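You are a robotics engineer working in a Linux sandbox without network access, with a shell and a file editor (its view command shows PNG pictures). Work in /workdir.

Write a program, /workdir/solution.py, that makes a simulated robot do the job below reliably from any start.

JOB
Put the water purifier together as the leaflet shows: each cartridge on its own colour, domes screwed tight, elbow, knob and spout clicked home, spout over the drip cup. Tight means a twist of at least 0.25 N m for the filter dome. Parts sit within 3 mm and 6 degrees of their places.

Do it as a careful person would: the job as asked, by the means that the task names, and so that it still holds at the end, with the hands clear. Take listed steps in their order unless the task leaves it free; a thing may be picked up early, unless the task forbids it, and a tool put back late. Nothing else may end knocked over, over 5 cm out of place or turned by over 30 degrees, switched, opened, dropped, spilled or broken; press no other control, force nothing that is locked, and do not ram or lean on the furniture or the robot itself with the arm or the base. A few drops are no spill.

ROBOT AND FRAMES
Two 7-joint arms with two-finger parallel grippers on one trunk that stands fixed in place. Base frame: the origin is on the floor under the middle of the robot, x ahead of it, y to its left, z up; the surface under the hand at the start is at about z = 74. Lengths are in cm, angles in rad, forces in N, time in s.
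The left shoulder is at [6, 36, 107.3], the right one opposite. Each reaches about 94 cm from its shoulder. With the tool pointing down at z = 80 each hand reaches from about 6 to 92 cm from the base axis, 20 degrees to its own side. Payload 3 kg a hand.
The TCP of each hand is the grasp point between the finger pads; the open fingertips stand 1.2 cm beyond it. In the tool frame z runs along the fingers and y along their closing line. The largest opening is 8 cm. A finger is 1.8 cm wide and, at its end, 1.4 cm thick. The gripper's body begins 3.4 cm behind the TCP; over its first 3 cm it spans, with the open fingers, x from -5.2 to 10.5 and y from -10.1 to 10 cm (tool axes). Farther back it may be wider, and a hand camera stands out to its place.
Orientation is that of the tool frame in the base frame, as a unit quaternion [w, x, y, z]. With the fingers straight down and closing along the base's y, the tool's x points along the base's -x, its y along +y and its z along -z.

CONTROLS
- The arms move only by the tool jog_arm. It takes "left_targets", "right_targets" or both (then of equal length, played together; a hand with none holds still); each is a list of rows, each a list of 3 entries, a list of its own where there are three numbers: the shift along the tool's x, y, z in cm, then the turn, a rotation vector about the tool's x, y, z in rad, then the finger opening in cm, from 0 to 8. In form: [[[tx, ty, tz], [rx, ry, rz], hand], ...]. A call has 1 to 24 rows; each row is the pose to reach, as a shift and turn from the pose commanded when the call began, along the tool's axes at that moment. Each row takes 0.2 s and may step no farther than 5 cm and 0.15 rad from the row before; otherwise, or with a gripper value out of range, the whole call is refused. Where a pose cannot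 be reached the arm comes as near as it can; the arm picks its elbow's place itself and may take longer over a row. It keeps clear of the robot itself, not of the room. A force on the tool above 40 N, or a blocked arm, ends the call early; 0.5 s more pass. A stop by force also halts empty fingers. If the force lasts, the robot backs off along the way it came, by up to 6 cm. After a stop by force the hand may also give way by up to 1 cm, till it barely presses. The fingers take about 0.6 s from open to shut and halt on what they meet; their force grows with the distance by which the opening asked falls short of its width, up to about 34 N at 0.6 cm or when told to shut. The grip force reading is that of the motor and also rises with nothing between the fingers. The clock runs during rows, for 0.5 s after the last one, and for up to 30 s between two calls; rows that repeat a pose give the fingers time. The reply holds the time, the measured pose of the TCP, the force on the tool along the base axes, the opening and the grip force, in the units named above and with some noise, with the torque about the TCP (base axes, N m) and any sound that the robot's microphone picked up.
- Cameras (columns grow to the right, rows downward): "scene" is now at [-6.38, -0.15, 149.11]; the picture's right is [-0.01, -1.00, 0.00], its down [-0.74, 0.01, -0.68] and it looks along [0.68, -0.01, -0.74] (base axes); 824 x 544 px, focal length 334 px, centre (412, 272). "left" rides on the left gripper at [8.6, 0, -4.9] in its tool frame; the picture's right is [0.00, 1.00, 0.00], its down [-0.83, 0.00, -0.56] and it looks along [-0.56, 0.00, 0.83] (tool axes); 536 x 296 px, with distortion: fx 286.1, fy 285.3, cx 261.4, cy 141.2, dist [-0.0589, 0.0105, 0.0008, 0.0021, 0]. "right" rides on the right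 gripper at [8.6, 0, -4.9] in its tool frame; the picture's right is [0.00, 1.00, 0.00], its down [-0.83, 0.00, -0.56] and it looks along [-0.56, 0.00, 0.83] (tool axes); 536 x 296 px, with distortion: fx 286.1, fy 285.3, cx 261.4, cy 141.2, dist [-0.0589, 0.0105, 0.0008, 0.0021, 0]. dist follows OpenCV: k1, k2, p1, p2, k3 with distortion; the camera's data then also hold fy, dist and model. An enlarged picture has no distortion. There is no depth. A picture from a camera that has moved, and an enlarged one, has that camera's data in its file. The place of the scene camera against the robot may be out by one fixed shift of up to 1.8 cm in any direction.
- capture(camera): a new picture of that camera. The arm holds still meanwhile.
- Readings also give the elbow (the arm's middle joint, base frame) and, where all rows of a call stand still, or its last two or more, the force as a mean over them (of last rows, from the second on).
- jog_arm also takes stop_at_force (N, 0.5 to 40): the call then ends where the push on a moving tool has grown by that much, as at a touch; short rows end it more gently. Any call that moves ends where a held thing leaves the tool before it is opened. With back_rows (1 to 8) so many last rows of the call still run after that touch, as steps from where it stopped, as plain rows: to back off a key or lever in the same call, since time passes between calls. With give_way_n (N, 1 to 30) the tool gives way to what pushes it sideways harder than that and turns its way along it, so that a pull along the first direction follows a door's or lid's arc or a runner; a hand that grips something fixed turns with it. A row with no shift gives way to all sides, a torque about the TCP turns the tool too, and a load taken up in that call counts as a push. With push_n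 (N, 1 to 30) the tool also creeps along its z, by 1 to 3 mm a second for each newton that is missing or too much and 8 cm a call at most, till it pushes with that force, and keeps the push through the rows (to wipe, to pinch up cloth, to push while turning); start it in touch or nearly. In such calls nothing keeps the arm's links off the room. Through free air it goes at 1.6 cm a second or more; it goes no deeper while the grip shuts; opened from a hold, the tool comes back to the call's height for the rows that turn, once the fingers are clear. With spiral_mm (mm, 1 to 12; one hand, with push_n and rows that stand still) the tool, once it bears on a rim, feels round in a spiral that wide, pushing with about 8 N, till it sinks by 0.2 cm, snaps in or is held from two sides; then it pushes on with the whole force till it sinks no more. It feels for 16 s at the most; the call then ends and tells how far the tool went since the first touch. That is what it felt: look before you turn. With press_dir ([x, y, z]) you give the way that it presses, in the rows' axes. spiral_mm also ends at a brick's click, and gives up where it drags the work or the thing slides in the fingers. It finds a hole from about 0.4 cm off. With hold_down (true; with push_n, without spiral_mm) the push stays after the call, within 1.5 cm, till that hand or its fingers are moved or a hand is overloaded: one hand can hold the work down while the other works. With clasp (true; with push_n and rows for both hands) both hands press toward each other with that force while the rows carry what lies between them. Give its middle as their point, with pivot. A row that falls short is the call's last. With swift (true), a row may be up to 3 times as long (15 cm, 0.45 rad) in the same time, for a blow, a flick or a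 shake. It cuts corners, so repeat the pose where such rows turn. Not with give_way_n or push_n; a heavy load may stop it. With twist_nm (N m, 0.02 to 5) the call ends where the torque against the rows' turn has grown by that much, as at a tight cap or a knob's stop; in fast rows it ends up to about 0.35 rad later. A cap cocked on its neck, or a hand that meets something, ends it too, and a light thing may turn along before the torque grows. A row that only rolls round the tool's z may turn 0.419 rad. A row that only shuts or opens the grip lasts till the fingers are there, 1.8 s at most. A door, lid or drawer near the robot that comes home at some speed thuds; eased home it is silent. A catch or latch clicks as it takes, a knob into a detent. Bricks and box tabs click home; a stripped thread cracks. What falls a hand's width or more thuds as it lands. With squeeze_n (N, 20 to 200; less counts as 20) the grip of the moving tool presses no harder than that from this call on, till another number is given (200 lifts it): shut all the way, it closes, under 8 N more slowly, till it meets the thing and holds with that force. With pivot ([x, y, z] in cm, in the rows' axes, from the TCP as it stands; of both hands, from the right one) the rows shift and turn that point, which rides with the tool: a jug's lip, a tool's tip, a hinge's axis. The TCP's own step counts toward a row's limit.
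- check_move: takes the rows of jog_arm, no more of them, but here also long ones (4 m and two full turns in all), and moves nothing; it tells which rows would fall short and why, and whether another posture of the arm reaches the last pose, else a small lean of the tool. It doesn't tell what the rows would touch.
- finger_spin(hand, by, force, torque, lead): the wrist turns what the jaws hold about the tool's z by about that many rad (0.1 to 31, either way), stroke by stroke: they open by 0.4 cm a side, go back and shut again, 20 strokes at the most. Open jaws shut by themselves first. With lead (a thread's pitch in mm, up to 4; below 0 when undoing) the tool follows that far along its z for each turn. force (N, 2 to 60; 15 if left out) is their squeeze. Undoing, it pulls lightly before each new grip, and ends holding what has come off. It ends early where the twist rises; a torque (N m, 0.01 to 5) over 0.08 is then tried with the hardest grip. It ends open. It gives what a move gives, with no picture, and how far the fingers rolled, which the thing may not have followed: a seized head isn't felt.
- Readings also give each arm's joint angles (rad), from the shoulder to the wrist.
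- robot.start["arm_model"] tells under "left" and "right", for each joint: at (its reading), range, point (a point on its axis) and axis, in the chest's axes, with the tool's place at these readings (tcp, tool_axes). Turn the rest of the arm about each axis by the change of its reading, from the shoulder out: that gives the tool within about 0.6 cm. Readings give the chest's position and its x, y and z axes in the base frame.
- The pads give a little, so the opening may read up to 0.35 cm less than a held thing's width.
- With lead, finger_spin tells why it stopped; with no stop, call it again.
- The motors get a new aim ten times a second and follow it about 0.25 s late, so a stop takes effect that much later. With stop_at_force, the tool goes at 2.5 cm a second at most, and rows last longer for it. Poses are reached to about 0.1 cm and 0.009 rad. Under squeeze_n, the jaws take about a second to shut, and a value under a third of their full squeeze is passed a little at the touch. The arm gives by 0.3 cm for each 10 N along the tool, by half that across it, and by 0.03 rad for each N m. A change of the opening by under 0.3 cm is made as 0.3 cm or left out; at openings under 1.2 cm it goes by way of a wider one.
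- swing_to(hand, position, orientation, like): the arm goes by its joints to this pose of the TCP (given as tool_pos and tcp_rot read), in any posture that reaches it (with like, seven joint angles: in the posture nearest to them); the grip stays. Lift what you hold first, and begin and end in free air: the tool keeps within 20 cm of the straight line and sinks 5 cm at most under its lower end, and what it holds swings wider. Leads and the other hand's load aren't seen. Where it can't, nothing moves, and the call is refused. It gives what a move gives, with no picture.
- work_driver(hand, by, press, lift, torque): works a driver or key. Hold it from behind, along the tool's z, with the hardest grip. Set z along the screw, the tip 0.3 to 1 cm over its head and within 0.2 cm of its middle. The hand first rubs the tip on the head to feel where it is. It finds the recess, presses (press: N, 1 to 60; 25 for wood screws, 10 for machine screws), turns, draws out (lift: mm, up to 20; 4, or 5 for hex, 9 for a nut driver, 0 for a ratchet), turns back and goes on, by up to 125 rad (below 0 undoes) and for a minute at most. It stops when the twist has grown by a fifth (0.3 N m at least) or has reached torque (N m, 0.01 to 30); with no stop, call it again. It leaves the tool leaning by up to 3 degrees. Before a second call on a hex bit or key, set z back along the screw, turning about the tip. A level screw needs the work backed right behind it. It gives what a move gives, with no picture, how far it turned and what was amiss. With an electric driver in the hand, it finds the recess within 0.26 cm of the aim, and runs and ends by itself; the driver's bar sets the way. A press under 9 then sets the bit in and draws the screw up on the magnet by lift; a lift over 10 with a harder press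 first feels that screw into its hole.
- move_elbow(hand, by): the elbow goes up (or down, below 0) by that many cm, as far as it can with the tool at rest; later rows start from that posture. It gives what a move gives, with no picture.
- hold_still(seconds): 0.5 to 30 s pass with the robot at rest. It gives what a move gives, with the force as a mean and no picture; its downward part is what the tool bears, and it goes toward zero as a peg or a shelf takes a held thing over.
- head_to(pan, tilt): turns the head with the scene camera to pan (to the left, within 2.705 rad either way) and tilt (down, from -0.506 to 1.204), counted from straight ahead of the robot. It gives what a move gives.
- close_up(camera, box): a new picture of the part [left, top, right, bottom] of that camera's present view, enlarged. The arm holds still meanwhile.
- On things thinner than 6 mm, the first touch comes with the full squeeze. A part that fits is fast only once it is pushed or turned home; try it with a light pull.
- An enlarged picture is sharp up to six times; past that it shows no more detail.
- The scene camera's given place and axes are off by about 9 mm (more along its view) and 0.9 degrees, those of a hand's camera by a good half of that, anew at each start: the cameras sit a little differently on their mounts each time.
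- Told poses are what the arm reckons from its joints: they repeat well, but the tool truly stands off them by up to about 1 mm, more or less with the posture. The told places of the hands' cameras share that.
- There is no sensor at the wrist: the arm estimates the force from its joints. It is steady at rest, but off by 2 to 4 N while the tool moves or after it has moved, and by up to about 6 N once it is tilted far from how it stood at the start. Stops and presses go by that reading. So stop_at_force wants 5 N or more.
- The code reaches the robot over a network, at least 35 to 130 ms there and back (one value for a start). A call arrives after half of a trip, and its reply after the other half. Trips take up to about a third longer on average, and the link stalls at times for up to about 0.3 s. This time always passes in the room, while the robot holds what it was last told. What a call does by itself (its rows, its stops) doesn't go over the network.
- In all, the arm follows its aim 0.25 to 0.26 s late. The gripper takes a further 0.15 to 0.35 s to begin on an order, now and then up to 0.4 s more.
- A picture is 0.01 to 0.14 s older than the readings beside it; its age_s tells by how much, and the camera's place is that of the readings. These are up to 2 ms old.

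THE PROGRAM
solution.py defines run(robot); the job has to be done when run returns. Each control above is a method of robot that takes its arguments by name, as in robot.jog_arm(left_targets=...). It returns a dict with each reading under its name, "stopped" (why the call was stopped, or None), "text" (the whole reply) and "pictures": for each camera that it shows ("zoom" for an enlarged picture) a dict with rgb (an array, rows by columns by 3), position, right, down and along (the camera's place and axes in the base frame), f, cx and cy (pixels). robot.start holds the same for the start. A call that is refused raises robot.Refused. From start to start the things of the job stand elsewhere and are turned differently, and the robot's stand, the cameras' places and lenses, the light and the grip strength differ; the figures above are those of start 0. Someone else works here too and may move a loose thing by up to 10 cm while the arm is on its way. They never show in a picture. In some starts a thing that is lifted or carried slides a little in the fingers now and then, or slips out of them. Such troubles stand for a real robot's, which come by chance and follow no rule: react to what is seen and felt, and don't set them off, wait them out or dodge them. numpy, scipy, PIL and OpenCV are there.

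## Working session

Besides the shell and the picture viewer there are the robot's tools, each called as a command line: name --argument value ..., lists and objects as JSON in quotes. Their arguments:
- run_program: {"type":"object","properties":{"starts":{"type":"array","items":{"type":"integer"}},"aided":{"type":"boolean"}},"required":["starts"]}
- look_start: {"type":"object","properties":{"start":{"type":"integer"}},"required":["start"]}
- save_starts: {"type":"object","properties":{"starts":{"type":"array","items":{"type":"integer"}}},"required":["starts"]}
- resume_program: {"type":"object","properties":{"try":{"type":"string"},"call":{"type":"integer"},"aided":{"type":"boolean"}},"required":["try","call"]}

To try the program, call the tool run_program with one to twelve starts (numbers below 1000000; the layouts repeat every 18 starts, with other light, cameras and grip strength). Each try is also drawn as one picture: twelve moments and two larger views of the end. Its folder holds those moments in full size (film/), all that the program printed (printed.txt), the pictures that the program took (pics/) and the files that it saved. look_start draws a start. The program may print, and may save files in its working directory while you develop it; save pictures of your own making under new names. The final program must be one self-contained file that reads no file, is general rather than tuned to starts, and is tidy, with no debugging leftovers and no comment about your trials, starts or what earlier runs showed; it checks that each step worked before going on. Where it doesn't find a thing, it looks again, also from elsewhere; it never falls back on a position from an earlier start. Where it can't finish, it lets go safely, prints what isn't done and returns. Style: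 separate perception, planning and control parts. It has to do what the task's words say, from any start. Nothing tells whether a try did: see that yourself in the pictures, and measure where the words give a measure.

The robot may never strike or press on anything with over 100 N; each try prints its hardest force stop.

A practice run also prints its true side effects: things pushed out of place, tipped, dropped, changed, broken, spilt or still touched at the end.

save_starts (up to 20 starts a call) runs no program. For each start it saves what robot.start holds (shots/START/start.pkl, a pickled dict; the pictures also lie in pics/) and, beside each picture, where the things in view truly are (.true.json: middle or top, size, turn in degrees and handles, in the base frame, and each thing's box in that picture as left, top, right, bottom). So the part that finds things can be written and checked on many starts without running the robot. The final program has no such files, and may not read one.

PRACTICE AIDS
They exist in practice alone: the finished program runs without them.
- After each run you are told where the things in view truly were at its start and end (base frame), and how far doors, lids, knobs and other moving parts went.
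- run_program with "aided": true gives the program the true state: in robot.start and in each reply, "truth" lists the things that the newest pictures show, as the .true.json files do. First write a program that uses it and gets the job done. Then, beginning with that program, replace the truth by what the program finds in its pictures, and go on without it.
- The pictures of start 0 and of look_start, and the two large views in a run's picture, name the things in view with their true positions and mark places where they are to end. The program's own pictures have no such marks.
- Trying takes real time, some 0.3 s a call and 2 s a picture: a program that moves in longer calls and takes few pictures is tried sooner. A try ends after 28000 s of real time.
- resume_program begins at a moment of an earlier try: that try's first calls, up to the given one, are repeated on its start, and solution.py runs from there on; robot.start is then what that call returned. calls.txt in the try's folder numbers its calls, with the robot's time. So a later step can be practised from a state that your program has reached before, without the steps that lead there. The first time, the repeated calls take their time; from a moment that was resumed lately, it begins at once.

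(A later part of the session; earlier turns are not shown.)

```bash
cd /workdir; grep -n "def slid_fit" -A60 src/g_world.py; grep -n "def measure_seat" -A75 src/*.py; cat exp/e242.py
```

```text
382:def slid_fit(shape, frame, views):
383-    """The pose of a fixture that may have slid a little; the old one if the views do not show it well."""
384-    fits = [refine(shape, frame, views, SLIDE)]
385-    if snugness(shape, fits[0], views) < 0.7:
386-        fits += [refine(shape, pose(shift) @ frame, views, SLIDE) for shift in 0.35 * SIDEWAYS]
387-    best = max(fits, key=lambda fit: snugness(shape, fit, views) + 0.08 * (fit is fits[0]))
388-    return best if snugness(shape, best, views) > 0.6 else frame
389-
390-
391-def play_fit(shape, place, views):
392-    """The pose of a part that stands at a place with some play."""
393-    starts = [place, *(pose(0.2 * SIDEWAYS) @ place)]
394-    fits = [refine(shape, start, views, SLIDE, reaches=(0.15, 0.1, 0.06)) for start in starts]
395-    return max(fits, key=lambda fit: closeness(shape, fit, views))
396-
397-
398-def clutter_in(world, view, least_area=0):
399-    """Boxes round what else the view shows on the table."""
400-    grid = flat_grid(world.table_bounds[0] + 2, world.table_bounds[1] + (-2, 30), 1.0)
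401-    tones, seen = view.cover(claimed=world.solids()).tones_at(apply(world.table, grid))
402-    foreign = (seen & (likeness(view, tones, COLOURS.index("table")) < 0.3)).astype(np.uint8)
403-    foreign = cv2.morphologyEx(cv2.morphologyEx(foreign, cv2.MORPH_CLOSE, np.ones((3, 3), np.uint8)),
404-                               cv2.MORPH_OPEN, np.ones((6, 6), np.uint8))
405-    count, labels = cv2.connectedComponents(foreign)
406-    boxes = []
407-    for label in range(1, count):
408-        points = grid[labels == label]
409-        height = 5.0 if len(points) < 1000 else 28.0
410-        for front in np.arange(points[:, 0].min(), points[:, 0].max(), 10) if len(points) > least_area else ():
411-            strip = points[(points[:, 0] >= front) & (points[:, 0] <= front + 10)]
412-            boxes.append(cuboid(strip.min(0) - (1, 1, 0), strip.max(0) + (0, 0, height), world.table))
413-    return boxes
src/j_sight.py:302:    def measure_seat(self, hand, seat, around):
src/j_sight.py-303-        """Measures a seat round a point, as the hand sees it past its load; a fitted part, by way of the base."""
src/j_sight.py-304-        view = self.rig.hand_view(hand, around + flat_grid((-3, -3), (3, 3), 3).reshape(-1, 3), 3)
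src/j_sight.py-305-        fixture = self.world.the(BASE) if seat.home else seat
src/j_sight.py-306-        frame = slid_fit(fixture.kind.shape, fixture.pose, self.focus([view], fixture))
src/j_sight.py-307-        log_match("seat", fixture.kind, judged(fixture.kind.shape, frame, [view]), [view], fixture.pose)  # DEV
src/j_sight.py-308-        self.world.move(fixture, frame)
src/j_sight.py-309-        if seat.home:
src/j_sight.py-310-            before = seat.pose  # DEV
src/j_sight.py-311-            seat.pose = play_fit(seat.kind.shape, frame @ seat.home.place, self.focus([view], seat))
src/j_sight.py-312-            log_match("seat", seat.kind, judged(seat.kind.shape, seat.pose, [view]), [view], before)  # DEV
from fin import *
run='061_start242'
W,P,TT=end('041_start134','end.pkl'); base=W.the(BASE); board=W.the(BOARD)
W.things=[t for t in W.things if t.kind not in (ELBOW,CUP,GRID,SPOUT)]
W.move(base,pose((70.5,3.0,74))@spin(np.radians(-77.7)))
def fv(c,tone=None,mount=np.eye(4),w=3.8): return fview(run,c,{'right':(mount,tone)},'right',w)
v=fv(999)[0]; v.cover(claimed=W.solids()).learn_table_tone(W.table_points(0.7,3)); cam=v.camera
```

```bash
cd /workdir; cat src/g_world.py | sed -n 1,400p
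```

```text
# ======================================================================================
# Perception: what is known of the table and the things on it
# ======================================================================================

SURE, LIKELY = 0.5, 0.28      # scores of a match
SEAM = 0.3                    # width of the dark seam between the table and the wall
FIRST_DOUBT = 4.0             # how far off things may be before the cameras are calibrated
SLIDE = (0.1, 0.1, 0.002, 0, 0, 0.002)        # how far a pose strays when a thing slides a little
SIDEWAYS = np.array([EX, EY, -EX, -EY])


class Thing:
    """A part or a fixture at its pose."""

    def __init__(self, kind, frame, score=1.0):
        self.kind, self.pose, self.score = kind, frame, score
        self.home = None           # the step of the job by which it has been fitted

    @property
    def solids(self):
        return carried(self.pose, self.kind.shape.solids)

    @property
    def hull(self):
        return apply(self.pose, self.kind.shape.hull)

    @property
    def centre(self):
        return apply(self.pose, self.kind.shape.centre)

    @property
    def core(self):
        """A point inside it that is near its point of balance."""
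        balance = apply(self.pose, self.kind.shape.balance)
        return min((solid.frame[:3, 3] for solid in self.solids), key=lambda point: norm(point - balance))

    @property
    def rolls(self):
        """Whether it is a long round thing on its side."""
        return self.kind.shape.fold > 1 and self.kind.shape.size > 4 and abs(self.pose[2, 2]) < 0.3


def flat_grid(low, high, step, z=0.0):
    x, y = np.meshgrid(*(np.arange(low[i], high[i] + 1e-6, step) for i in (0, 1)), indexing="ij")
    return np.stack([x, y, np.full_like(x, z)], -1)


class World:
    def __init__(self):
        self.things = []
        self.table, self.table_bounds = pose((0, 0, TABLE_Z)), np.array([(20.0, -85.0), (115.0, 70.0)])
        self.walls, self.clutter = [], []
        self.paint = {}            # the colour round each neck
        self.mirages = []          # matches that a closer look did not bear out
        self.doubt = FIRST_DOUBT   # how far off all of this may be

    def all_of(self, *kinds):
        return [thing for thing in self.things if thing.kind in kinds]

    def the(self, kind):
        return next(iter(self.all_of(kind)), None)

    @property
    def parts(self):
        return self.all_of(*KIT)

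    def missing(self):
        """The kinds of the kit, as often as a part of that kind is still to be found."""
        return [kind for index, kind in enumerate(KIT) if KIT[:index + 1].count(kind) > len(self.all_of(kind))]

    def discard(self, part):
        self.things.remove(part)
        self.mirages.append(part)

    def doubt_all_under(self, thing):
        for part in self.parts:
            if norm((part.centre - thing.centre)[:2]) < 1.5:
                part.score = 0.0

    def move(self, thing, frame):
        """Gives a thing a new pose; the base takes along all that is fitted on it."""
        for part in self.parts if thing.kind is BASE else ():
            if part.home:
                part.pose = frame @ inverse(thing.pose) @ part.pose
        thing.pose = frame

    def solids(self, *without):
        return [solid for thing in self.things if thing not in without for solid in thing.solids]

    def obstacles(self, *without):
        """All that the robot has to keep clear of, but the table top."""
        return self.solids(*without) + self.walls + self.clutter

    def tall_obstacles(self):
        return self.walls + self.clutter + [solid for leaflet in self.all_of(LEAFLET) for solid in leaflet.solids]

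    def table_top(self, height=0.0):
        return cuboid((self.table_bounds[0, 0] - 3, -200, -30), (200, 200, height), self.table)

    def slab(self, *without):
        """The table with the room that parts may take up on it."""
        return self.table_top(self.ceiling(*without) - TABLE_Z)

    def ceiling(self, *without):
        """The height of the tallest part."""
        tops = [thing.hull[:, 2].max() for thing in self.parts if thing not in without]
        return max(tops + [TABLE_Z + DOME_HEIGHT])

    def holes(self):
        return [(thing, thing.pose @ hole) for kind, holes in ((BOARD, BOARD_HOLES), (BLOCK, BLOCK_HOLES))
                for thing in self.all_of(kind) for hole in holes]

    def perches(self, kind, step):
        """The poses in which a part of the kind stands in a hole or hangs on a neck, turned in such steps."""
        spins = spin(np.arange(0, 2 * np.pi, step))
        if kind is RING:
            return [self.the(BASE).pose @ neck @ spins @ perch for neck in NECKS for perch in RING_PERCHES]
        return [hole @ spins for _, hole in self.holes() if kind.plug]

    def table_points(self, step, margin=0.0):
        grid = flat_grid(self.table_bounds[0] + margin, self.table_bounds[1] - margin, step)
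        return apply(self.table, grid.reshape(-1, 3))

    def inset(self, points):
        """How far points are from the table's front edge."""
        return apply(inverse(self.table), points)[..., 0] - self.table_bounds[0, 0]

    def toppled(self, part):
        """The pose into which a part falls once it is drawn away from what it leans on."""
        rests = np.concatenate([rest @ part.kind.symmetries for rest in part.kind.rests])
        rest = rests[np.argmax(rests[:, 2, :3] @ part.pose[2, :3])]
        twist = part.pose @ inverse(rest)
        if twist[2, 2] > 0.85 or min(distances(solid, part.hull).min() for solid in self.obstacles(part)) > 0.6:
            return part.pose
        heading = np.arctan2(twist[1, 0] - twist[0, 1], twist[0, 0] + twist[1, 1])
        return pose((*part.centre[:2], TABLE_Z)) @ spin(heading) @ rest

    def overlap(self, kind, frames, *without):
        """How deep the inside of a part at these poses reaches into the known things."""
        inside = [solid.frame[:3, 3] for solid in kind.shape.solids if solid.frame[2, 3] > 0]
        points = apply(frames, kind.shape.hull if kind is RING else np.array(inside))
        depths = [-distances(solid, points).min(-1) for solid in self.solids(*without)]
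        return np.max(depths + [np.zeros(frames.shape[:-2])], 0)


class Ground:
    """The heights of the fixtures' tops over the table."""
    CELL, CORNER = 0.2, np.array([-10.0, -120.0])
    SLOPES = np.array(list(itertools.product((0, -1, 1), repeat=2)))

    def __init__(self, world):
        self.heights = np.zeros((1100, 800), np.float32)
        boxes = [solid for thing in world.all_of(BASE, BOARD, BLOCK) for solid in thing.solids]
        for corners in sorted(map(hull_points, boxes), key=lambda corners: corners[:, 2].max()):
            outline = cv2.convexHull(np.round((corners[:, :2] - self.CORNER) / self.CELL).astype(np.int32))
            cv2.fillConvexPoly(self.heights, outline, float(corners[:, 2].max() - TABLE_Z))

    def rested(self, shape, frame, spots):
        """A rest pose set down on each spot of the table, lifted and tipped where it comes to lie on a fixture."""
        frames, balance = pose(spots) @ frame, apply(frame, shape.balance)
        hull = apply(frame, shape.hull)
        hull = hull[np.argsort(hull[:, 2])]
        feet = hull[np.unique(np.round(hull[:, :2] * 3.5 / shape.size), axis=0, return_index=True)[1]]
        cells = np.round((spots[:, None, :2] + feet[:, :2] - self.CORNER) / self.CELL).astype(int)
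        needed = self.heights[cells[..., 1].clip(0, 1099), cells[..., 0].clip(0, 799)] - feet[:, 2]
        some = np.nonzero(needed.max(1) > 0.1)[0]
        if len(some):
            slopes, rows = np.zeros((len(some), 2)), np.arange(len(some))
            for step in (0.25, 0.15, 0.08, 0.04):
                tried = slopes[:, None] + step * self.SLOPES
                lifts = (needed[some, None] - tried @ (feet - balance)[:, :2].T).max(-1)
                slopes = tried[rows, lifts.argmin(1)]
            steps = np.column_stack([0 * slopes, lifts.min(1), slopes[:, 1], -slopes[:, 0], 0 * rows])
            frames[some] = nudged(frames[some], steps, spots[some] + balance)
        return frames


def colour_mask(view, colour, reach):
    """At half size, how much the picture has of the colour within so many pixels. Metal shows by its edges."""
    if COLOURS[colour] == "metal":
        return view.edge_map(reach).max(0)[1::2, 1::2] / np.float32(255)
    return cv2.dilate(likeness(view, view.tones[1::2, 1::2], colour), np.ones((int(reach / 2) + 1,) * 2, np.uint8))


def rough_guesses(kind, rests, view, spots, step, ground=None, count=20000):
    """The rest poses on the spots at which the view has most of the kind's colours."""
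    shape, scale = kind.shape, view.scale_at(spots.mean(0))
    probes = shape.skin[spread_over(14, len(shape.skin))]
    colours, which = np.unique(probes[:, 3].astype(int), return_inverse=True)
    masks = np.stack([colour_mask(view, colour, 0.8 * step * scale) for colour in colours])
    masks = np.maximum(masks, 0.5 * SHEEN[colours, None, None])
    amount = cv2.blur(masks.max(0) - masks.min(), (int(0.75 * shape.size * scale) + 1,) * 2)
    found = []
    for rest in rests:
        row, column, _ = view.cells(*view.project(spots + apply(rest, shape.centre)))
        near = spots[amount[row // 2 - 1, column // 2 - 1] > 0.05]
        for frame in kind.headings(rest, min(0.25, 1.4 * step / shape.size)) @ rest:
            frames = ground.rested(shape, frame, near) if ground else pose(near) @ frame
            row, column, seen = view.cells(*view.project(apply(frames, probes[:, :3])))
            values = np.where(seen, masks[which, row // 2 - 1, column // 2 - 1], 0.4).mean(1) * (seen.mean(1) > 0.3)
            best = np.argsort(-values)[:min(np.sum(values > 0.5), count // 8)]
            found.append((values[best], near[best], frames[best]))
    values, places, frames = (np.concatenate(column) for column in zip(*found))
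    patches = np.floor(places / (4 * step)) @ (1e6, 1e3, 1)
    order = np.lexsort((-values - 0.02 * RANDOM.random(len(values)), patches))
    rank = np.arange(len(order)) - np.searchsorted(patches[order], patches[order])
    return frames[order[np.argsort((rank + 3) / values[order] ** 4)[:count]]]


def fixture_spread(kind):
    step = 0.08 * kind.shape.size
    return np.array([0.6 * step, 0.6 * step, 0.03, 0, 0, 0.07])


def find_fixture(world, kind, view):
    """Looks for the base, the leaflet or a piece of wood, and enters it or its new pose."""
    view.cover(claimed=[solid for thing in world.things if thing.kind not in KIT + [kind] for solid in thing.solids])
    spots, base = world.table_points(max(0.08 * kind.shape.size, 0.6)), world.the(BASE)
    if base is not None:
        spots = spots[norm(spots - base.centre) < (15 if kind is BASE else 45)]
    guesses = rough_guesses(kind, kind.rests, view, spots, 0.08 * kind.shape.size)
    if kind is LEAFLET:
        guesses = guesses[guesses[:, 0, 2] < -0.5]
    if len(guesses):
        match = best_fit(kind.shape, guesses, [view], fixture_spread(kind), count=6)
        log_match("fixture", kind, match, [view])  # DEV
        if match.score > 0.22 and world.the(kind):
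            world.move(world.the(kind), match.pose)
            world.the(kind).score = 1.0
        elif match.score > 0.22:
            world.things.append(Thing(kind, match.pose))
    return world.the(kind)


def find_table(world, view):
    """Fits the table's outline. Walls are taken to stand along its edges, but for the front one."""
    grid = flat_grid((5, -110), (135, 90), 0.5, TABLE_Z).reshape(-1, 3)
    tones, seen = view.cover(claimed=world.solids()).tones_at(grid)
    worth = np.where(seen, likeness(view, tones, COLOURS.index("table")) - 0.4, -0.02)

    def outline(heading):
        places = grid[:, :2] @ turn(heading * EZ)[:2, :2]
        bounds, total = np.array([(45.0, -15.0), (75.0, 25.0)]), 0
        for axis in (0, 1, 0, 1):
            within = (places[:, 1 - axis] > bounds[0, 1 - axis]) & (places[:, 1 - axis] < bounds[1, 1 - axis])
            sums = np.cumsum(np.bincount(((places[within, axis] + 200) * 4).astype(int), worth[within], 1600))
            last = np.argmax(sums - np.minimum.accumulate(sums))
            first = np.argmin(sums[:last + 1])
            bounds[:, axis], total = np.array([first + 1, last + 1]) / 4 - 200, sums[last] - sums[first]
        return total, heading, bounds

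    heading = max(outline(heading)[:2] for heading in np.arange(-0.6, 0.6, 0.04))[1]
    _, heading, bounds = max((outline(heading + change) for change in np.arange(-0.04, 0.04, 0.004)),
                             key=lambda o: o[0])
    world.table, world.table_bounds = pose((0, 0, TABLE_Z)) @ spin(heading), bounds
    (_, right), (back, left) = bounds
    world.walls = [cuboid((-100, right - 30, -30), (back + 30, right, 150), world.table),
                   cuboid((back, right - 30, -30), (back + 30, left + 100, 150), world.table)]


def fit_wall(world, view):
    """Puts the side wall exactly on the line where the table's hue ends."""
    (front, right), (back, _) = world.table_bounds
    grid = flat_grid((front + 2, right - 3), (back - 5, right + 2), 0.05)[::8]
    tones, seen = view.cover(claimed=world.solids()).tones_at(apply(world.table, grid))
    hues = cv2.blur(tones[..., 1:] * (1, 4), (3, 5))
    steps = np.minimum(norm(np.roll(hues, 3, 1) - np.roll(hues, -3, 1)), 0.4)
    steps *= cv2.erode(seen.astype(np.uint8), np.ones((5, 9), np.uint8))
    ends = np.array(list(itertools.product(range(5, grid.shape[1] - 5), repeat=2)))
    lines = np.round(np.linspace(*ends.T, len(grid))).astype(int)
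    first, last = ends[np.take_along_axis(steps, lines, 1).sum(0).argmax()]
    along = grid[-1, last] - grid[0, first]
    seam = world.table @ pose(grid[0, first]) @ spin(np.arctan2(along[1], along[0]))
    world.walls[0] = cuboid((-150, -30, -30), (150, -SEAM, 150), seam)


def sunken(kind, frame):
    """Whether a part at this pose would reach into the table."""
    return apply(frame, kind.shape.hull)[:, 2].min() < TABLE_Z - 0.6


def borne_out(kind, match, views, slack=0.0):
    """Whether the views bear a match out. Bare metal that does not stand upright is easily seen where there is none."""
    least = 1.15 if kind in BARE_METAL and match.pose[2, 2] < 0.95 else 0.82
    return match.score + snugness(kind.shape, match.pose, views) > least - slack


def resting_fit(kind, guesses, views, count=4):
    """The best match near the rest poses; the part is taken to lie otherwise only if that fits much better."""
    sway = min(0.2, 0.8 / kind.shape.size)
    match = best_fit(kind.shape, guesses, views, (0.3, 0.3, 0.02, 0.1 * sway, 0.1 * sway, 0.12), count)
    for _ in range(3 if match.score > 0.2 else 0):
        leaning = best_fit(kind.shape, match.pose[None], views, (0.25, 0.25, 0.25, sway, sway, 0.1))
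        if leaning.score < 1.1 * match.score or sunken(kind, leaning.pose):
            break
        match = leaning
    return match


def find_parts(world, view, fallen=False, anyhow=False):
    """Looks for the missing parts, the clearest first, and enters them; anyhow, also leaning or amid clutter."""
    step, base, ground, guesses = 0.5, world.the(BASE), Ground(world), {}
    spots = world.table_points(step, -1.0)
    spots = spots[(norm(spots - base.centre) < 70) & (np.abs(view.project(spots)[0] - (view.width / 2, view.height / 2))
                                                      < (0.6 * view.width, 0.7 * view.height)).all(1)]
    spots = spots[fallen | (distances(base.solids[0], spots + EZ) > 0.5)]
    for least in (SURE, (SURE + LIKELY) / 2, LIKELY - 0.04 * anyhow) if len(spots) else ():
        for kind in world.missing():
            claimed = [solid for part in world.parts for solid in part.solids]
            claimed += [cylinder(1.3, -1.4, 0, base.pose @ ELBOW_SOCKET)]
            if kind in BARE_METAL:
                claimed += [solid for leaflet in world.all_of(LEAFLET) for solid in leaflet.solids]
                claimed += [] if anyhow else clutter_in(world, view, 120)
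            view.cover(world.solids(*world.parts) + world.walls, claimed)
            if kind not in guesses:
                frames = [rough_guesses(kind, kind.rests if fallen else kind.usual_rests, view, spots, step, ground)]
                frames += [rough_guesses(kind, kind.leanings, view, spots, step)] if anyhow else []
                frames = np.concatenate(frames + world.perches(kind, 0.12) * (fallen or kind.plug))
                values = scores(kind.shape, frames, [view], 0.4)[0] if len(frames) else np.zeros(0)
                guesses[kind] = frames[np.argsort(-values)[:1500]]
            frames = guesses[kind][world.overlap(kind, guesses[kind]) < 0.3]
            for other in world.all_of(kind) + [mirage for mirage in world.mirages if mirage.kind is kind]:
                frames = frames[norm(apply(frames, kind.shape.centre) - other.centre) > 2.0]
            if len(frames):
                match = resting_fit(kind, frames, [view], 6)
                log_match("find", kind, match, [view])  # DEV
                if match.score < least or match.share < 0.4 or world.overlap(kind, match.pose) > 0.5:
                    continue
                if kind not in BARE_METAL:
                    world.things.append(Thing(kind, match.pose, match.score))
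                elif borne_out(kind, match, [view], 0.2):
                    world.things.append(Thing(kind, match.pose, LIKELY))


def local_fit(world, thing, views):
    """The best match for a part near where it is thought to be, however it rests."""
    kind, shape, ground = thing.kind, thing.kind.shape, Ground(world)
    sway = min(0.25, 0.8 / shape.size)
    free = best_fit(shape, thing.pose[None], views, (0.3, 0.3, 0.25, sway, sway, sway))
    spots = flat_grid(thing.centre - 1.2, thing.centre + 1.2, 0.4, TABLE_Z).reshape(-1, 3)
    choices = [] if sunken(kind, free.pose) else [(free.score / 1.1, free)]
    for rests, odds in ((kind.usual_rests, 1.0), (kind.rests[len(kind.usual_rests):], 0.7), (kind.leanings, 0.7)):
        if rests is kind.leanings and any(match.score > SURE for _, match in choices):
            break
        guesses = [ground.rested(shape, frame, spots) for rest in rests
                   for frame in kind.headings(rest, min(0.25, 0.7 / shape.size)) @ rest]
        guesses += [frames for frames in world.perches(kind, 0.08)
                    if odds == 1 and norm((frames[0] - thing.pose)[:3, 3]) < 3]
        if guesses:
            match = resting_fit(kind, np.concatenate(guesses), views)
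            choices.append((match.score * odds, match))
    return max(choices, key=lambda choice: choice[0])[1]


def slips(frame, reach):
    """The poses of a part between the pads, which let it shift along them and turn about their closing line."""
    shifts = np.arange(-reach, reach + 0.3, 0.25)
    steps = [(x, 0, z, 0, tip, 0)
             for x in shifts[:-1] for z in shifts[shifts > -0.6] for tip in np.linspace(-0.3, 0.3, 13)]
    return nudged(frame, np.array(steps), np.zeros(3))


def held_fit(shape, frame, view):
    """The match of a part in the fingers; only where it fits badly is it looked for far from its expected pose."""
    spread = np.array([0.12, 0.04, 0.12, 0.015, 0.04, 0.015])
    near = wary_fit(shape, frame, slips(frame, 1.0), [view], spread, spread * (2, 1, 2, 1, 5, 1))
    worth = closeness(shape, near.pose, [view])
    if worth > 0.5:
        return near
    far = best_fit(shape, slips(frame, min(2.5, shape.size / 2)), [view], np.repeat([0.2, 0.04], 3))
    return far if closeness(shape, far.pose, [view]) > worth + 0.15 else near


def seated_fit(shape, place, views):
    """The match of a part that should sit at a place, but may stand higher, beside it or askew."""
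    shifts = np.vstack([flat_grid((-1.2, -1.2), (1.2, 1.2), 0.3, z).reshape(-1, 3) for z in np.arange(0, 2, 0.3)])
    sway = min(0.2, 0.6 / shape.size)
    askew = best_fit(shape, pose(shifts) @ place, views, (0.25, 0.25, 0.25, sway, sway, sway)).pose
    return wary_fit(shape, place, np.array([askew]), views, np.repeat([0.12, 0.02], 3), np.repeat([0.6, sway], 3))


def slid_fit(shape, frame, views):
    """The pose of a fixture that may have slid a little; the old one if the views do not show it well."""
    fits = [refine(shape, frame, views, SLIDE)]
    if snugness(shape, fits[0], views) < 0.7:
        fits += [refine(shape, pose(shift) @ frame, views, SLIDE) for shift in 0.35 * SIDEWAYS]
    best = max(fits, key=lambda fit: snugness(shape, fit, views) + 0.08 * (fit is fits[0]))
    return best if snugness(shape, best, views) > 0.6 else frame


def play_fit(shape, place, views):
    """The pose of a part that stands at a place with some play."""
    starts = [place, *(pose(0.2 * SIDEWAYS) @ place)]
    fits = [refine(shape, start, views, SLIDE, reaches=(0.15, 0.1, 0.06)) for start in starts]
    return max(fits, key=lambda fit: closeness(shape, fit, views))


def clutter_in(world, view, least_area=0):
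    """Boxes round what else the view shows on the table."""
    grid = flat_grid(world.table_bounds[0] + 2, world.table_bounds[1] + (-2, 30), 1.0)
```

```bash
cd /workdir; cat src/e_fit.py; cat exp/fin.py
```

```text
# ======================================================================================
# Perception: matching shapes to pictures
# ======================================================================================

# Lowest and highest brightness, warmth and greenness of each colour, counted from the table's.
TONE_RANGES = {
    "white": ((0.25, -0.6, 0.06), (3.0, -0.1, 0.2)),
    "black": ((-5.0, -0.7, 0.04), (-0.42, 0.15, 0.2)),
    "slate": ((-5.0, -0.7, 0.04), (0.3, 0.15, 0.2)),
    "orange": ((-2.0, 0.5, -0.22), (1.0, 3.0, 0.04)),
    "blue": ((-2.0, -4.0, 0.08), (0.7, -0.9, 1.0)),
    "red": ((-2.0, 0.3, -1.0), (0.7, 2.0, -0.26)),
    "deck": ((0.3, -0.8, 0.08), (1.2, -0.48, 0.2)),
    "wood": ((-0.1, 0.0, 0.055), (0.7, 0.6, 0.13)),
    "metal": ((-2.0, -0.6, 0.08), (2.0, 0.3, 0.3)),
    "glass": ((-0.6, -0.65, 0.06), (0.5, -0.15, 0.25)),
    "felt": ((-0.25, -0.52, 0.06), (0.85, 0.05, 0.15)),
    "table": ((-0.9, -0.2, -0.05), (0.35, 0.3, 0.025)),
}
TONE_LOW, TONE_HIGH = (np.array([TONE_RANGES[colour][end] for colour in COLOURS], np.float32) for end in (0, 1))
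SHEEN = np.float32([{"metal": 0.7, "glass": 0.5, "white": 0.2}.get(colour, 0) for colour in COLOURS])   # takes any tone
TONE_SLACK = np.array([0.25, 0.12, 0.035], np.float32)

GROUPS = np.r_[np.arange(0, EDGE_COUNT + 1, 16), EDGE_COUNT + SKIN_COUNT, EDGE_COUNT + SKIN_COUNT + HALO_COUNT]

Match = namedtuple("Match", "pose score share")       # share: how much of the shape was in sight
Sightings = namedtuple("Sightings", "view points planes weights")
RANDOM = np.random.default_rng(0)


def likeness(view, tones, colours):
    """How well tones from the view fit colours (given by their numbers), from 0 to 1."""
    tones = tones - view.table_tone
    outside = np.maximum(TONE_LOW[colours] - tones, tones - TONE_HIGH[colours]) / TONE_SLACK
    return np.clip(1 - np.maximum(np.maximum(outside[..., 0], outside[..., 1]), outside[..., 2]), 0, 1)


def evidence(shape, poses, view, tolerance):
    """For each pose the support by each sector of the edges, by skin and by halo, and how much of each is seen."""
    template, poses = shape.as_seen(poses, view.eye)
    local = (inverse(view.frame) @ poses).astype(np.float32)
    points = local[:, :3, :3] @ template.points + local[:, :3, 3:]
    tangents = local[:, :3, :3] @ template.tangents
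    depth = np.maximum(points[:, 2], 1e-3)
    flat = points[:, :2] / depth[:, None]
    row, column, seen = view.cells(np.moveaxis(flat, 1, 2) * np.float32(view.f) + view.middle.astype(np.float32), depth)
    run = tangents[:, :2] - flat[:, :, :EDGE_COUNT] * tangents[:, 2:]
    way = np.round(np.arctan2(run[:, 1], run[:, 0]) * (EDGE_WAYS / np.pi)).astype(np.int32) % EDGE_WAYS
    edges = view.edge_map(np.hypot(tolerance, shape.blur) * view.f / np.median(local[:, 2, 3].clip(5)))
    support = np.empty(seen.shape, np.float32)
    support[:, :EDGE_COUNT] = edges[way, row[:, :EDGE_COUNT], column[:, :EDGE_COUNT]] / np.float32(255)
    support[:, EDGE_COUNT:] = likeness(view, view.tones[row[:, EDGE_COUNT:], column[:, EDGE_COUNT:]], template.colours)
    halo = np.arange(SKIN_COUNT + HALO_COUNT) >= SKIN_COUNT
    support[:, EDGE_COUNT:] = np.maximum(np.abs(support[:, EDGE_COUNT:] - halo), SHEEN[template.colours])
    return np.stack([np.add.reduceat(values, GROUPS[:-1], 1, np.float32) / np.diff(GROUPS)
                     for values in (support * seen, seen)])


def scores(shape, poses, views, tolerance):
    """How well each pose fits the views (0 to 1), and how much of the shape the best view has in sight."""
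    total, share = np.zeros((2, len(poses), len(GROUPS) - 1)), np.zeros(len(poses))
    for view, start in itertools.product(views, range(0, len(poses), 2000)):
        some = np.s_[start:start + 2000]
        found = evidence(shape, poses[some], view, tolerance)
        total[:, some] += found
        share[some] = np.maximum(share[some], found[1, :, :-2].mean(1))
    doubt = 0.08 * len(views) + 0.3 * (1 - share[:, None])
    *sectors, skin, halo = ((total[0] + doubt * (0.3, 0.3, 0.3, 0.3, 0.3, 0.4, 0.7)) / (total[1] + doubt)).T
    edges = np.exp(np.mean(np.log(np.add(sectors, 0.03)), 0)) - 0.03
    return edges * (0.15 + 0.85 * skin) * (0.6 + 0.4 * halo), share


def distinct(shape, poses, values, count, apart):
    """The best poses that differ from each other by that much at some point of the shape."""
    probes = shape.centre + shape.size * np.array([EZ, -EZ] + ([] if shape.fold > 1 else [EX]))
    order = np.argsort(-values)
    marks, chosen = apply(poses[order], probes), []
    while len(order) and len(chosen) < count:
        chosen.append(order[0])
        keep = norm(marks - marks[0]).max(1) > apart
        order, marks = order[keep], marks[keep]
    return poses[chosen]


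def climb(shape, poses, views, spread, tolerances, crowd=100):
    """Improves each pose by sampling round it; the spread gives shifts and turns along the base's axes."""
    spread = np.asarray(spread, float)
    centres = apply(poses, shape.centre)[:, None]
    mean, sigma = np.zeros((len(poses), 1, 6)), np.tile(spread, (len(poses), 1, 1))
    rows, best = np.arange(len(poses))[:, None], np.zeros((len(poses), 1, 6))
    for tolerance in tolerances:
        steps = np.concatenate([best, mean, mean + sigma * RANDOM.normal(size=(len(poses), crowd, 6))], 1)
        tried = nudged(poses[:, None], steps, centres)
        values = scores(shape, tried.reshape(-1, 4, 4), views, tolerance)[0]
        values = values.reshape(steps.shape[:2]) * (1 - 0.004 * np.sum((steps / (spread + 1e-9)) ** 2, -1))
        order = np.argsort(-values, 1)
        elite = steps[rows, order[:, :crowd // 10]]
        best, mean = elite[:, :1], elite.mean(1, keepdims=True)
        sigma = 0.75 * elite.std(1, keepdims=True) + 0.2 * sigma
    return tried[rows[:, 0], order[:, 0]]


def sightings(shape, frame, view, reach):
    """Finds the shape's edges in the view, within reach of where the pose puts them."""
    edges = shape.outline(apply(inverse(frame), view.eye))
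    edges = edges[(edges[:, 6] > 0) & view.shows(apply(frame, edges[:, :3]))]
    if len(edges) < 6:
        return Sightings(view, np.zeros((0, 3)), np.zeros((0, 3)), np.zeros(0))
    pixels, depth = view.project(apply(frame, edges[:, :3]))
    along = unit(view.project(apply(frame, edges[:, :3] + 0.01 * edges[:, 3:6]))[0] - pixels)
    across, scale = along[:, ::-1] * (1, -1), view.f / np.median(depth)
    span = max(2.0, reach * scale)
    offsets, profile = np.arange(-span - 1, span + 1.01, 0.5), 0
    for shift in (-2, -1, 0, 1, 2):
        grid = (pixels[:, None] + offsets[:, None] * across[:, None] + shift * along[:, None]).astype(np.float32)
        profile += cv2.remap(view.contrast, grid[..., 0], grid[..., 1], cv2.INTER_LINEAR, None, cv2.BORDER_REPLICATE)
    slope = norm(profile[:, 2:] - profile[:, :-2]) / 5
    before, crest, after = slope[:, :-2], slope[:, 1:-1], slope[:, 2:]
    merit = np.sqrt(crest) * np.exp(-(offsets[2:-2] / span) ** 2) * ((crest >= after) & (crest > before))
    pick = np.arange(len(edges)), merit.argmax(1)
    fine = 0.25 * (before - after)[pick] / np.minimum((before - 2 * crest + after)[pick], -1e-9)
    found = pixels + (offsets[2:-2][pick[1]] + np.clip(fine, -0.5, 0.5))[:, None] * across
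    planes = unit(np.cross(np.column_stack([(found - view.middle) / view.f, np.ones(len(found))]),
                           np.column_stack([along, np.zeros(len(found))])))
    weights = ramp(crest[pick], 0.012, 0.05) * (merit[pick] > 0)
    return Sightings(view, edges[:, :3], planes, weights / (0.02 + 0.6 / scale) ** 2 * min(1, 50 / len(edges)))


def misses(frame, seen):
    """By how many cm the shape's edges miss the edges that were seen."""
    return np.sum(apply(inverse(seen.view.frame) @ frame, seen.points) * seen.planes, -1)


def offset_of(frame, reference, centre):
    """The shift of the centre and the turn that lead from the reference to the pose."""
    return np.r_[apply(frame, centre) - apply(reference, centre), turn_vector(frame[:3, :3] @ reference[:3, :3].T)]


def misplacement(shape, frame, place):
    """The shift and the turn by which a pose is off a place, leaving out turns that do not matter."""
    return offset_of(unspun(frame, place) if shape.fold > 1 else frame, place, shape.centre)


def adjust(shape, frame, all_seen, prior, spread, tolerance, camera=None):
    """The pose that best explains the sightings; with a camera, its mount's error is found as well."""
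    stiffness = 1 / np.maximum(np.r_[spread, camera.mount_spread if camera else np.zeros(6)], 1e-5) ** 2
    for softness in (3, 2, 1, 1):
        centre = apply(frame, shape.centre)
        drift = offset_of(camera.mount_error, np.eye(4), np.zeros(3)) if camera else np.zeros(6)
        normal, pull = np.diag(stiffness), -stiffness * np.r_[offset_of(frame, prior, shape.centre), drift]
        for seen in all_seen:
            points, planes = apply(frame, seen.points), seen.planes @ seen.view.frame[:3, :3].T
            told_points, told_planes = (vectors @ seen.view.told[:3, :3]
                                        for vectors in (points - seen.view.eye, planes))
            mine = seen.view.camera is camera
            rows = np.hstack([planes, np.cross(points - centre, planes),
                              -told_planes * mine, -np.cross(told_points, told_planes) * mine])
            miss = misses(frame, seen)
            slack = softness * max(tolerance, 0.7 / seen.view.scale_at(centre))
            weights = seen.weights / (1 + (miss / slack) ** 2) ** 2
            normal, pull = normal + rows.T @ (rows * weights[:, None]), pull - rows.T @ (weights * miss)
        step = np.linalg.solve(normal, pull)
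        frame = nudged(frame, step[:6], centre)
        if camera:
            camera.mount_error = nudged(camera.mount_error, step[6:])
    return frame


def refine(shape, frame, views, spread, prior=None, reaches=(0.25, 0.15, 0.08, 0.06), camera=None):
    """Fits the pose finely to the edges in the views; it may stray from the prior by about the spread."""
    prior = frame if prior is None else prior
    for reach in reaches:
        all_seen = [sightings(shape, frame, view, reach) for view in views]
        frame = adjust(shape, frame, all_seen, prior, spread, reach / 3, camera)
    return frame


def edge_misses(shape, frame, view, reach):
    """By how many cm each edge of the shape misses an edge in the view; endless where there is none."""
    seen = sightings(shape, frame, view, reach)
    return np.where(seen.weights > 0, np.abs(misses(frame, seen)), np.inf)


def snugness(shape, frame, views):
    """The share of the shape's edges that lie right on an edge in the views."""
    hits = np.concatenate([edge_misses(shape, frame, view, 0.25)
                           < max(0.05 + shape.blur / 4, 0.8 / view.scale_at(frame[:3, 3]))
                           for view in views])
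    return hits.mean() if len(hits) else 0.0


def closeness(shape, frame, views):
    """Like snugness, but fine enough to tell two good fits apart."""
    offsets = np.concatenate([edge_misses(shape, frame, view, 0.15) for view in views]) / (0.03 + shape.blur / 15)
    return np.mean(1 / (1 + offsets ** 2)) if len(offsets) else 0.0


def judged(shape, frame, views, tolerance=0.1):
    score, share = scores(shape, frame[None], views, tolerance)
    return Match(frame, float(score[0]), float(share[0]))


def best_fit(shape, guesses, views, spread, count=4):
    """The best match that grows from the best few of the guesses, which may be off by the spread."""
    coarse = max(1.2 * spread[0], 0.15)
    values = scores(shape, guesses, views, coarse)[0]
    tolerances = np.geomspace(coarse, 0.12, 5 if coarse < 0.6 else 7)
    starts = climb(shape, distinct(shape, guesses, values, count, 0.6 + 0.1 * shape.size), views, spread, tolerances)
    values = scores(shape, starts, views, 0.12)[0]
    fits = [refine(shape, start, views, 1.5 * np.asarray(spread)) for start in starts[values >= 0.8 * values.max()]]
    return max((judged(shape, frame, views) for frame in fits), key=lambda match: match.score)


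def wary_fit(shape, expected, guesses, views, spread, widest):
    """The match near the expected pose, unless one that grows from the guesses fits the edges clearly better."""
    starts = distinct(shape, guesses, scores(shape, guesses, views, 0.15)[0], 8, 0.3)
    fits = [refine(shape, expected, views, spread)]
    fits += [refine(shape, start, views, widest, expected) for start in (expected, *starts)]
    worths = [closeness(shape, fit, views) - 0.06 * norm(misplacement(shape, fit, expected) * (1, 1, 1, 5, 5, 5))
              for fit in fits]
    worths[0] += 0.07
    return judged(shape, fits[np.argmax(worths)], views)
"views of a final-build run by call number"
from p1 import *
import json
def fview(run,call,cams,hand='right',width=1.15):
    d='/workdir/runs/'+run; F=sorted(glob.glob(d+'/pics/*.png'),key=lambda f:int(os.path.basename(f).split('_')[0]))[3:]
    C=[int(l.split()[0]) for l in open(d+'/calls.txt') if l.split()[3] in('close_up','capture')]; f=F[C.index(call)]
    p=json.load(open(f[:-3]+'json')); p['rgb']=cv2.imread(f)[...,::-1].copy(); cam=Camera(); cam.mount_error,cam.table_tone=cams[hand]
    tool=View(p,cam).told@inverse(CAMERA_MOUNT)
    return View(p,cam,finger_solids(tool,width)),tool
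```

```bash
cd /workdir; cat src/k_skills.py; ls runs/061_start242; cat runs/061_start242/printed.txt
```

```text
# ======================================================================================
# Control: picking, placing and fastening
# ======================================================================================

HOVER = 1.0                      # height over a seat at which a part is lined up with it
FIRM_PUSHES = (26.0, 33.0)       # N
TIGHT = 0.4                      # N m; the 0.25 that a dome needs, and a margin
MOST_STROKES = 60


class Skills:
    """What one hand does with one part. Each skill checks its result, and raises a Setback if that is wrong."""

    def __init__(self, rig, world, planner, sight):
        self.rig, self.world, self.planner, self.sight = rig, world, planner, sight
        self.last_visit = None

    # ---- Coming and going ----

    def approach(self, visit, thing, height, target):
        """Takes the hand through the air and, if its target is still there, down till it is that high over a visit."""
        rig, planner, hand = self.rig, self.planner, visit.hand
        self.last_visit, way = visit, planner.way_down(hand, visit)
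        entry = rig.arms[hand].follow(paced(way[::-1], 3.0), visit.posture)[0][-1]
        rig.travel(planner, hand, entry, lambda posture: planner.can_follow(hand, way, posture, thing))
        if not planner.can_follow(hand, way, rig.posture(hand), thing):
            raise Setback(f"the {hand} arm cannot come down from where it is")
        if target:
            self.sight.confirm(hand, target)
        if not rig.loads[hand]:
            rig.openings[hand] = visit.grip.opening
        rig.move(hand, [*way[:2], raised(way[2], height)], CAREFUL)

    def withdraw(self, hand, back=0.0):
        """Backs the hand off along its fingers, and raises it over the parts."""
        rig = self.rig
        start = backed(rig.aims[hand], back)
        above, entry = self.planner.aloft(start, self.planner.swept_balls(hand))
        rig.move(hand, [start, raised(start, min(1.5, above[2, 3] - start[2, 3]))], 0.6)
        rig.move(hand, [above, entry], 2.5)
        self.last_visit = None

    # ---- Picking ----

    def reach_for(self, visit, thing):
        rig, hand = self.rig, visit.hand
        self.approach(visit, thing, 3.0, thing)
        self.sight.confirm(hand, thing)
        rig.lead(hand, [backed(visit.tool, visit.grip.back), visit.tool], 0.4, stop_at_force=TOUCH)
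        if rig.miss(hand, visit.tool) > 0.3:
            raise Setback(f"the fingers met something on their way to the {thing.kind.name}")

    def grasp(self, visit, thing):
        self.reach_for(visit, thing)
        self.rig.set_fingers(visit.hand, 0.0, squeeze_n=thing.kind.squeeze)
        if not self.rig.holds(visit.hand, visit.grip):
            raise Setback(f"the fingers missed the {thing.kind.name}")
        self.rig.loads[visit.hand] = Load(thing, visit.grip, inverse(visit.tool) @ unspun(visit.part, thing.pose))

    def pick(self, visit, thing):
        self.grasp(visit, thing)
        self.withdraw(visit.hand)
        self.rig.heard = ""
        self.sight.measure_load(visit.hand)
        self.sight.watch(visit.hand)

    # ---- Drawing things over the table ----

    def stroke(self, visit, thing, berth):
        """Sets the shut fingertips on the part and strokes it toward the berth; it goes about half as far."""
        rig, hand = self.rig, visit.hand
        self.approach(visit, thing, 1.5, thing)
        if rig.feel(hand, raised(visit.tool, -1.3), 5.0) < -1.15:
            raise Setback(f"the fingertips missed the {thing.kind.name}")
        rig.rub(hand, berth.rest @ inverse(thing.pose) @ rig.aims[hand], 6.0)
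        thing.pose, thing.score = blend(thing.pose, berth.rest, [0.55])[0], 0.0
        self.planner.failed.append(visit.tool)
        self.withdraw(hand)

    def shove(self, visit, thing, berth):
        """Sets the shut fingertips down behind the part and pushes it toward the berth, as far as it goes easily."""
        rig, hand, shift = self.rig, visit.hand, (berth.rest - thing.pose)[:3, 3]
        self.reach_for(visit, thing)
        rig.lead(hand, [pose(shift) @ visit.tool], 0.25, stop_at_force=TOUCH)
        gone = (rig.tool(hand) - visit.tool)[:3, 3] @ unit(shift)
        onward = pose(max(gone - RUN_UP, 0) * unit(shift))
        thing.pose, thing.score = onward @ self.world.toppled(thing), 0.0
        self.planner.failed.append(visit.tool)
        rig.lead(hand, [onward @ visit.tool], 0.4)
        self.withdraw(hand)

    def drag(self, visit, thing, berth):
        """Pinches the part lightly, however it comes to lie between the fingers, and drags it to the berth."""
        rig, hand = self.rig, visit.hand
        self.reach_for(visit, thing)
        rig.set_fingers(hand, 0.0, squeeze_n=20)
        onward = berth.rest @ inverse(thing.pose)
        if rig.width(hand) < 0.3 or not rig.lead(hand, [onward @ visit.tool], 0.4, stop_at_force=15.0):
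            raise Setback(f"the {thing.kind.name} does not come along")
        thing.pose, thing.score = onward @ self.world.toppled(thing), 0.0
        rig.set_fingers(hand, visit.grip.opening)
        self.withdraw(hand, visit.grip.back)

    def haul(self, visit, base, berth):
        """Draws the base over the table by one of its necks."""
        rig, hand = self.rig, visit.hand
        self.grasp(visit, base)
        try:
            rig.lead(hand, [berth.rest @ inverse(base.pose) @ visit.tool], 0.2, stop_at_force=30.0)
        finally:
            self.let_go(hand, rig.tool(hand), berth)
        self.sight.measure_base(hand, 1.0)

    # ---- Placing ----

    def line_up(self, hand, place, seat, height):
        """Brings the load exactly over a place on its seat; returns the tool's pose that puts it there."""
        rig = self.rig
        if not self.sight.measure_load(hand) and seat:
            raise Setback(f"the {rig.loads[hand].thing.kind.name} has slid in the fingers")
        if seat:
            self.sight.measure_seat(hand, seat, (seat.pose @ place)[:3, 3])
        load, target = rig.loads[hand], seat.pose @ place if seat else place
        if load.thing.kind.shape.fold > 1:
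            target = unspun(target, rig.tool(hand) @ load.frame)
        tool = target @ inverse(load.frame)
        rig.trim(hand, raised(tool, height))
        return tool

    def lower(self, visit, berth):
        """Lowers the load till it touches its berth, and makes sure that it has gone in."""
        rig, hand, seat = self.rig, visit.hand, berth.seat
        thing, entry = rig.loads[hand].thing, min(berth.depth, 1.6)
        place, inside = inverse(seat.pose) @ visit.part if seat else visit.part, max(0.3, entry - 0.3) if seat else 0.8
        self.approach(visit, thing, berth.depth + HOVER + (0.5 if seat else 1.5), seat)
        tool = self.line_up(hand, place, seat, berth.depth + HOVER)
        if berth.depth > entry:
            if rig.feel(hand, raised(tool, HOVER), stride=0.4) > 0.3:
                raise Setback(f"the {thing.kind.name} does not pass over what is under it")
            tool = self.line_up(hand, place, seat, HOVER)
        for attempt in range(3):
            if rig.feel(hand, raised(tool, -0.1)) >= inside and attempt and seat:
                rig.rub(hand, rig.aims[hand], TOUCH, spiral_mm=4)
                tool = raised(rig.tool(hand), -rig.height_over(hand, tool))
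            say('left %.2f' % rig.height_over(hand, tool), (rig.tool(hand) - tool)[:2, 3].round(2))  # DEV
            rig.check_load(hand)
            may_stick = attempt and thing.kind is STOPPER        # it would pull its cartridge up with it
            if rig.height_over(hand, tool) < (entry + 0.3 if may_stick else inside):
                return tool
            rig.move(hand, [raised(tool, entry + HOVER)], 0.6)
            tool = self.line_up(hand, place, seat, entry + HOVER)
        raise Setback(f"the {thing.kind.name} does not go in")

    def deliver(self, hand, berths):
        """Lowers the load into the best of the berths; returns the tool's pose there, and that berth."""
        visit, berth = self.planner.placing(hand, berths) if berths else (None, None)
        if visit is None:
            raise Setback(f"the {self.rig.loads[hand].thing.kind.name} cannot be put there as it is held")
        return self.lower(visit, berth), berth

    def centre(self, hand, tool, berth):
        """Shifts the load, and with it a seat that has play, to the berth's middle; returns the tool's pose there."""
        shift = pose((berth.release - tool @ self.rig.loads[hand].frame)[:3, 3] * (1, 1, 0))
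        self.rig.lead(hand, [shift @ tool], 0.2, stop_at_force=TOUCH)
        self.world.move(berth.seat, shift @ berth.seat.pose)
        return shift @ tool

    def let_go(self, hand, tool, berth):
        """Leaves the load, which has been brought to its berth by that pose of the tool."""
        rig = self.rig
        (thing, grip, frame), rig.loads[hand] = rig.loads[hand], None
        self.world.move(thing, berth.rest @ inverse(berth.release) @ tool @ frame)
        rig.set_fingers(hand, grip.opening)
        self.withdraw(hand, grip.back)

    def carry(self, visit, thing, berth):
        self.pick(visit, thing)
        self.let_go(visit.hand, *self.deliver(visit.hand, [berth]))

    def put_down(self, hand):
        """Leaves the load on a free part of the table, or failing that on whatever is under it."""
        rig, planner, thing = self.rig, self.planner, self.rig.loads[hand].thing
        for berths in (planner.berths(thing, [[hand]], False), planner.berths(thing, [[hand]], True),
                       planner.makeshifts(hand)):
            try:
                tool, berth = self.deliver(hand, berths)
                break
            except Setback:
                self.withdraw(hand)
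        else:
            rig.feel(hand, raised(rig.aims[hand], TABLE_Z - rig.aims[hand][2, 3]), stride=0.5)
            tool, berth = rig.tool(hand), Berth(np.eye(4), np.eye(4))
        self.let_go(hand, tool, berth)

    # ---- Fastening; each tells whether the load is home ----

    def settle(self, hand, tool):
        return self.rig.height_over(hand, tool) < 0.3

    def push(self, hand, tool):
        for force, gap in zip(FIRM_PUSHES, (0.08, 0.2)):
            if self.rig.height_over(hand, tool) > gap:
                self.rig.press(hand, tool, force)
        return self.settle(hand, tool)

    def click(self, hand, tool):
        for force in FIRM_PUSHES:
            if "snap" not in self.rig.heard:
                self.rig.press(hand, tool, force)
        return "snap" in self.rig.heard

    def screw(self, hand, tool):
        """A dome that gets tight before it is down sits askew or on something, and is undone again."""
        rig, load = self.rig, self.rig.loads[hand]
        rig.feel(hand, raised(rig.aims[hand], -0.6))
        due = min(DOME_SINK + rig.height_over(hand, tool), THREAD)
        upright = unspun(pose((*(tool @ load.frame)[:2, 3], rig.tool(hand)[2, 3])) @ DOWN, rig.tool(hand))
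        sunk, tight = self.wind(hand, upright, due + 0.4)
        say('screwed %.2f of %.2f' % (sunk, due), tight)  # DEV
        if tight and sunk > due - 0.25:
            return True
        self.wind(hand, raised(upright, -sunk), -THREAD)
        return False

    def wind(self, hand, upright, depth):
        """Turns the load stroke by stroke till it has sunk or risen so far, or is tight; returns both findings."""
        rig, sunk, inward, stiff = self.rig, 0.0, depth > 0, False
        first, last = sorted(self.planner.roll_range(hand, upright), reverse=not inward)
        for _ in range(MOST_STROKES):
            rig.loosen_grip(hand)
            rig.roll(hand, first - rig.roll_from(hand, upright))
            rig.trim(hand, raised(upright, -sunk) @ spin(first))
            if stiff and self.tighten(hand):
                return sunk, True
            rig.set_fingers(hand, 0.0, squeeze_n=20 if inward else 200)
            rig.check_load(hand)
            gripped = rig.tool(hand)
            easy = rig.roll(hand, last - rig.roll_from(hand, upright), LEAD, twist_nm=TIGHT if inward else 5.0)
            sunk += LEAD * (rig.roll_from(hand, upright) - first)
            upright = pose(((gripped + rig.tool(hand)) / 2 - upright)[:3, 3] * (1, 1, 0)) @ upright  # the axis as felt
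            stiff = inward and (not easy or sunk > depth - 0.35)
            if abs(sunk) > abs(depth):
                break
        return sunk, False

    def tighten(self, hand):
        """Twists the load in tiny steps and lets go; tells whether it came to resist as a tight dome does.

        The torque reading drifts, so the twist is taken as what the reading loses when the fingers open.
        """
        rig, idle = self.rig, self.rig.twist(hand)
        rig.set_fingers(hand, 0.0, squeeze_n=200)
        for _ in range(24):
            if rig.twist(hand) < idle + 1.4 * TIGHT:
                rig.roll(hand, 0.016)
        held = rig.twist(hand)
        rig.loosen_grip(hand)
        say('twist %.2f' % (held - rig.twist(hand)), idle, held)  # DEV
        return held - rig.twist(hand) > TIGHT

    # ---- After a setback ----

    def unseat(self, hand):
        """Lifts the load out of its seat if a light pull will do; tells whether it did."""
        rig, start = self.rig, self.rig.aims[hand]
        loose = rig.lead(hand, [raised(start, 1.5)], 0.2, stop_at_force=TOUCH)
        if not loose:
            rig.lead(hand, [start], 0.2)
        return loose

    def recover(self):
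        """Gets both hands up in the air, and empty."""
        rig, hand, back = self.rig, self.rig.busy_hand, 0.0
        if hand is None:
            return
        if self.last_visit:
            self.planner.failed.append(self.last_visit.tool)
            back = self.last_visit.grip.back * (rig.miss(hand, self.last_visit.tool) < 3)
        if load := rig.loads[hand]:
            rig.set_fingers(hand, 0.0)
            width, load.thing.score = rig.width(hand), 0.0
            rig.loads[hand] = load._replace(grip=load.grip._replace(width=width)) if width > 0.2 else None
            if not rig.loads[hand]:
                self.world.things.remove(load.thing)
        if not rig.loads[hand] and rig.openings[hand] < 1:
            rig.set_fingers(hand, min(rig.width(hand) + 1.3, 8.0))
        self.withdraw(hand, 0.0 if rig.loads[hand] else back)
        if rig.loads[hand]:
            self.put_down(hand)
calls.txt
film
film.png
pics
printed.txt
solution.py
Setback: the left hand was stopped on its way: stopped in row 16 (left hand): the held thing left the tool; the commanded pose is now the measured one.
Setback: the right hand did not get where it should (stopped in row 5 (right hand): the held thing left the tool; the commanded pose is now the measured one).
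Setback: the filter dome cannot be put there as it is held.
Setback: the hose elbow does not go in.
Setback: the right hand did not get where it should (stopped in row 6 (right hand): the held thing left the tool; the commanded pose is now the measured one).
The purifier is put together.
```

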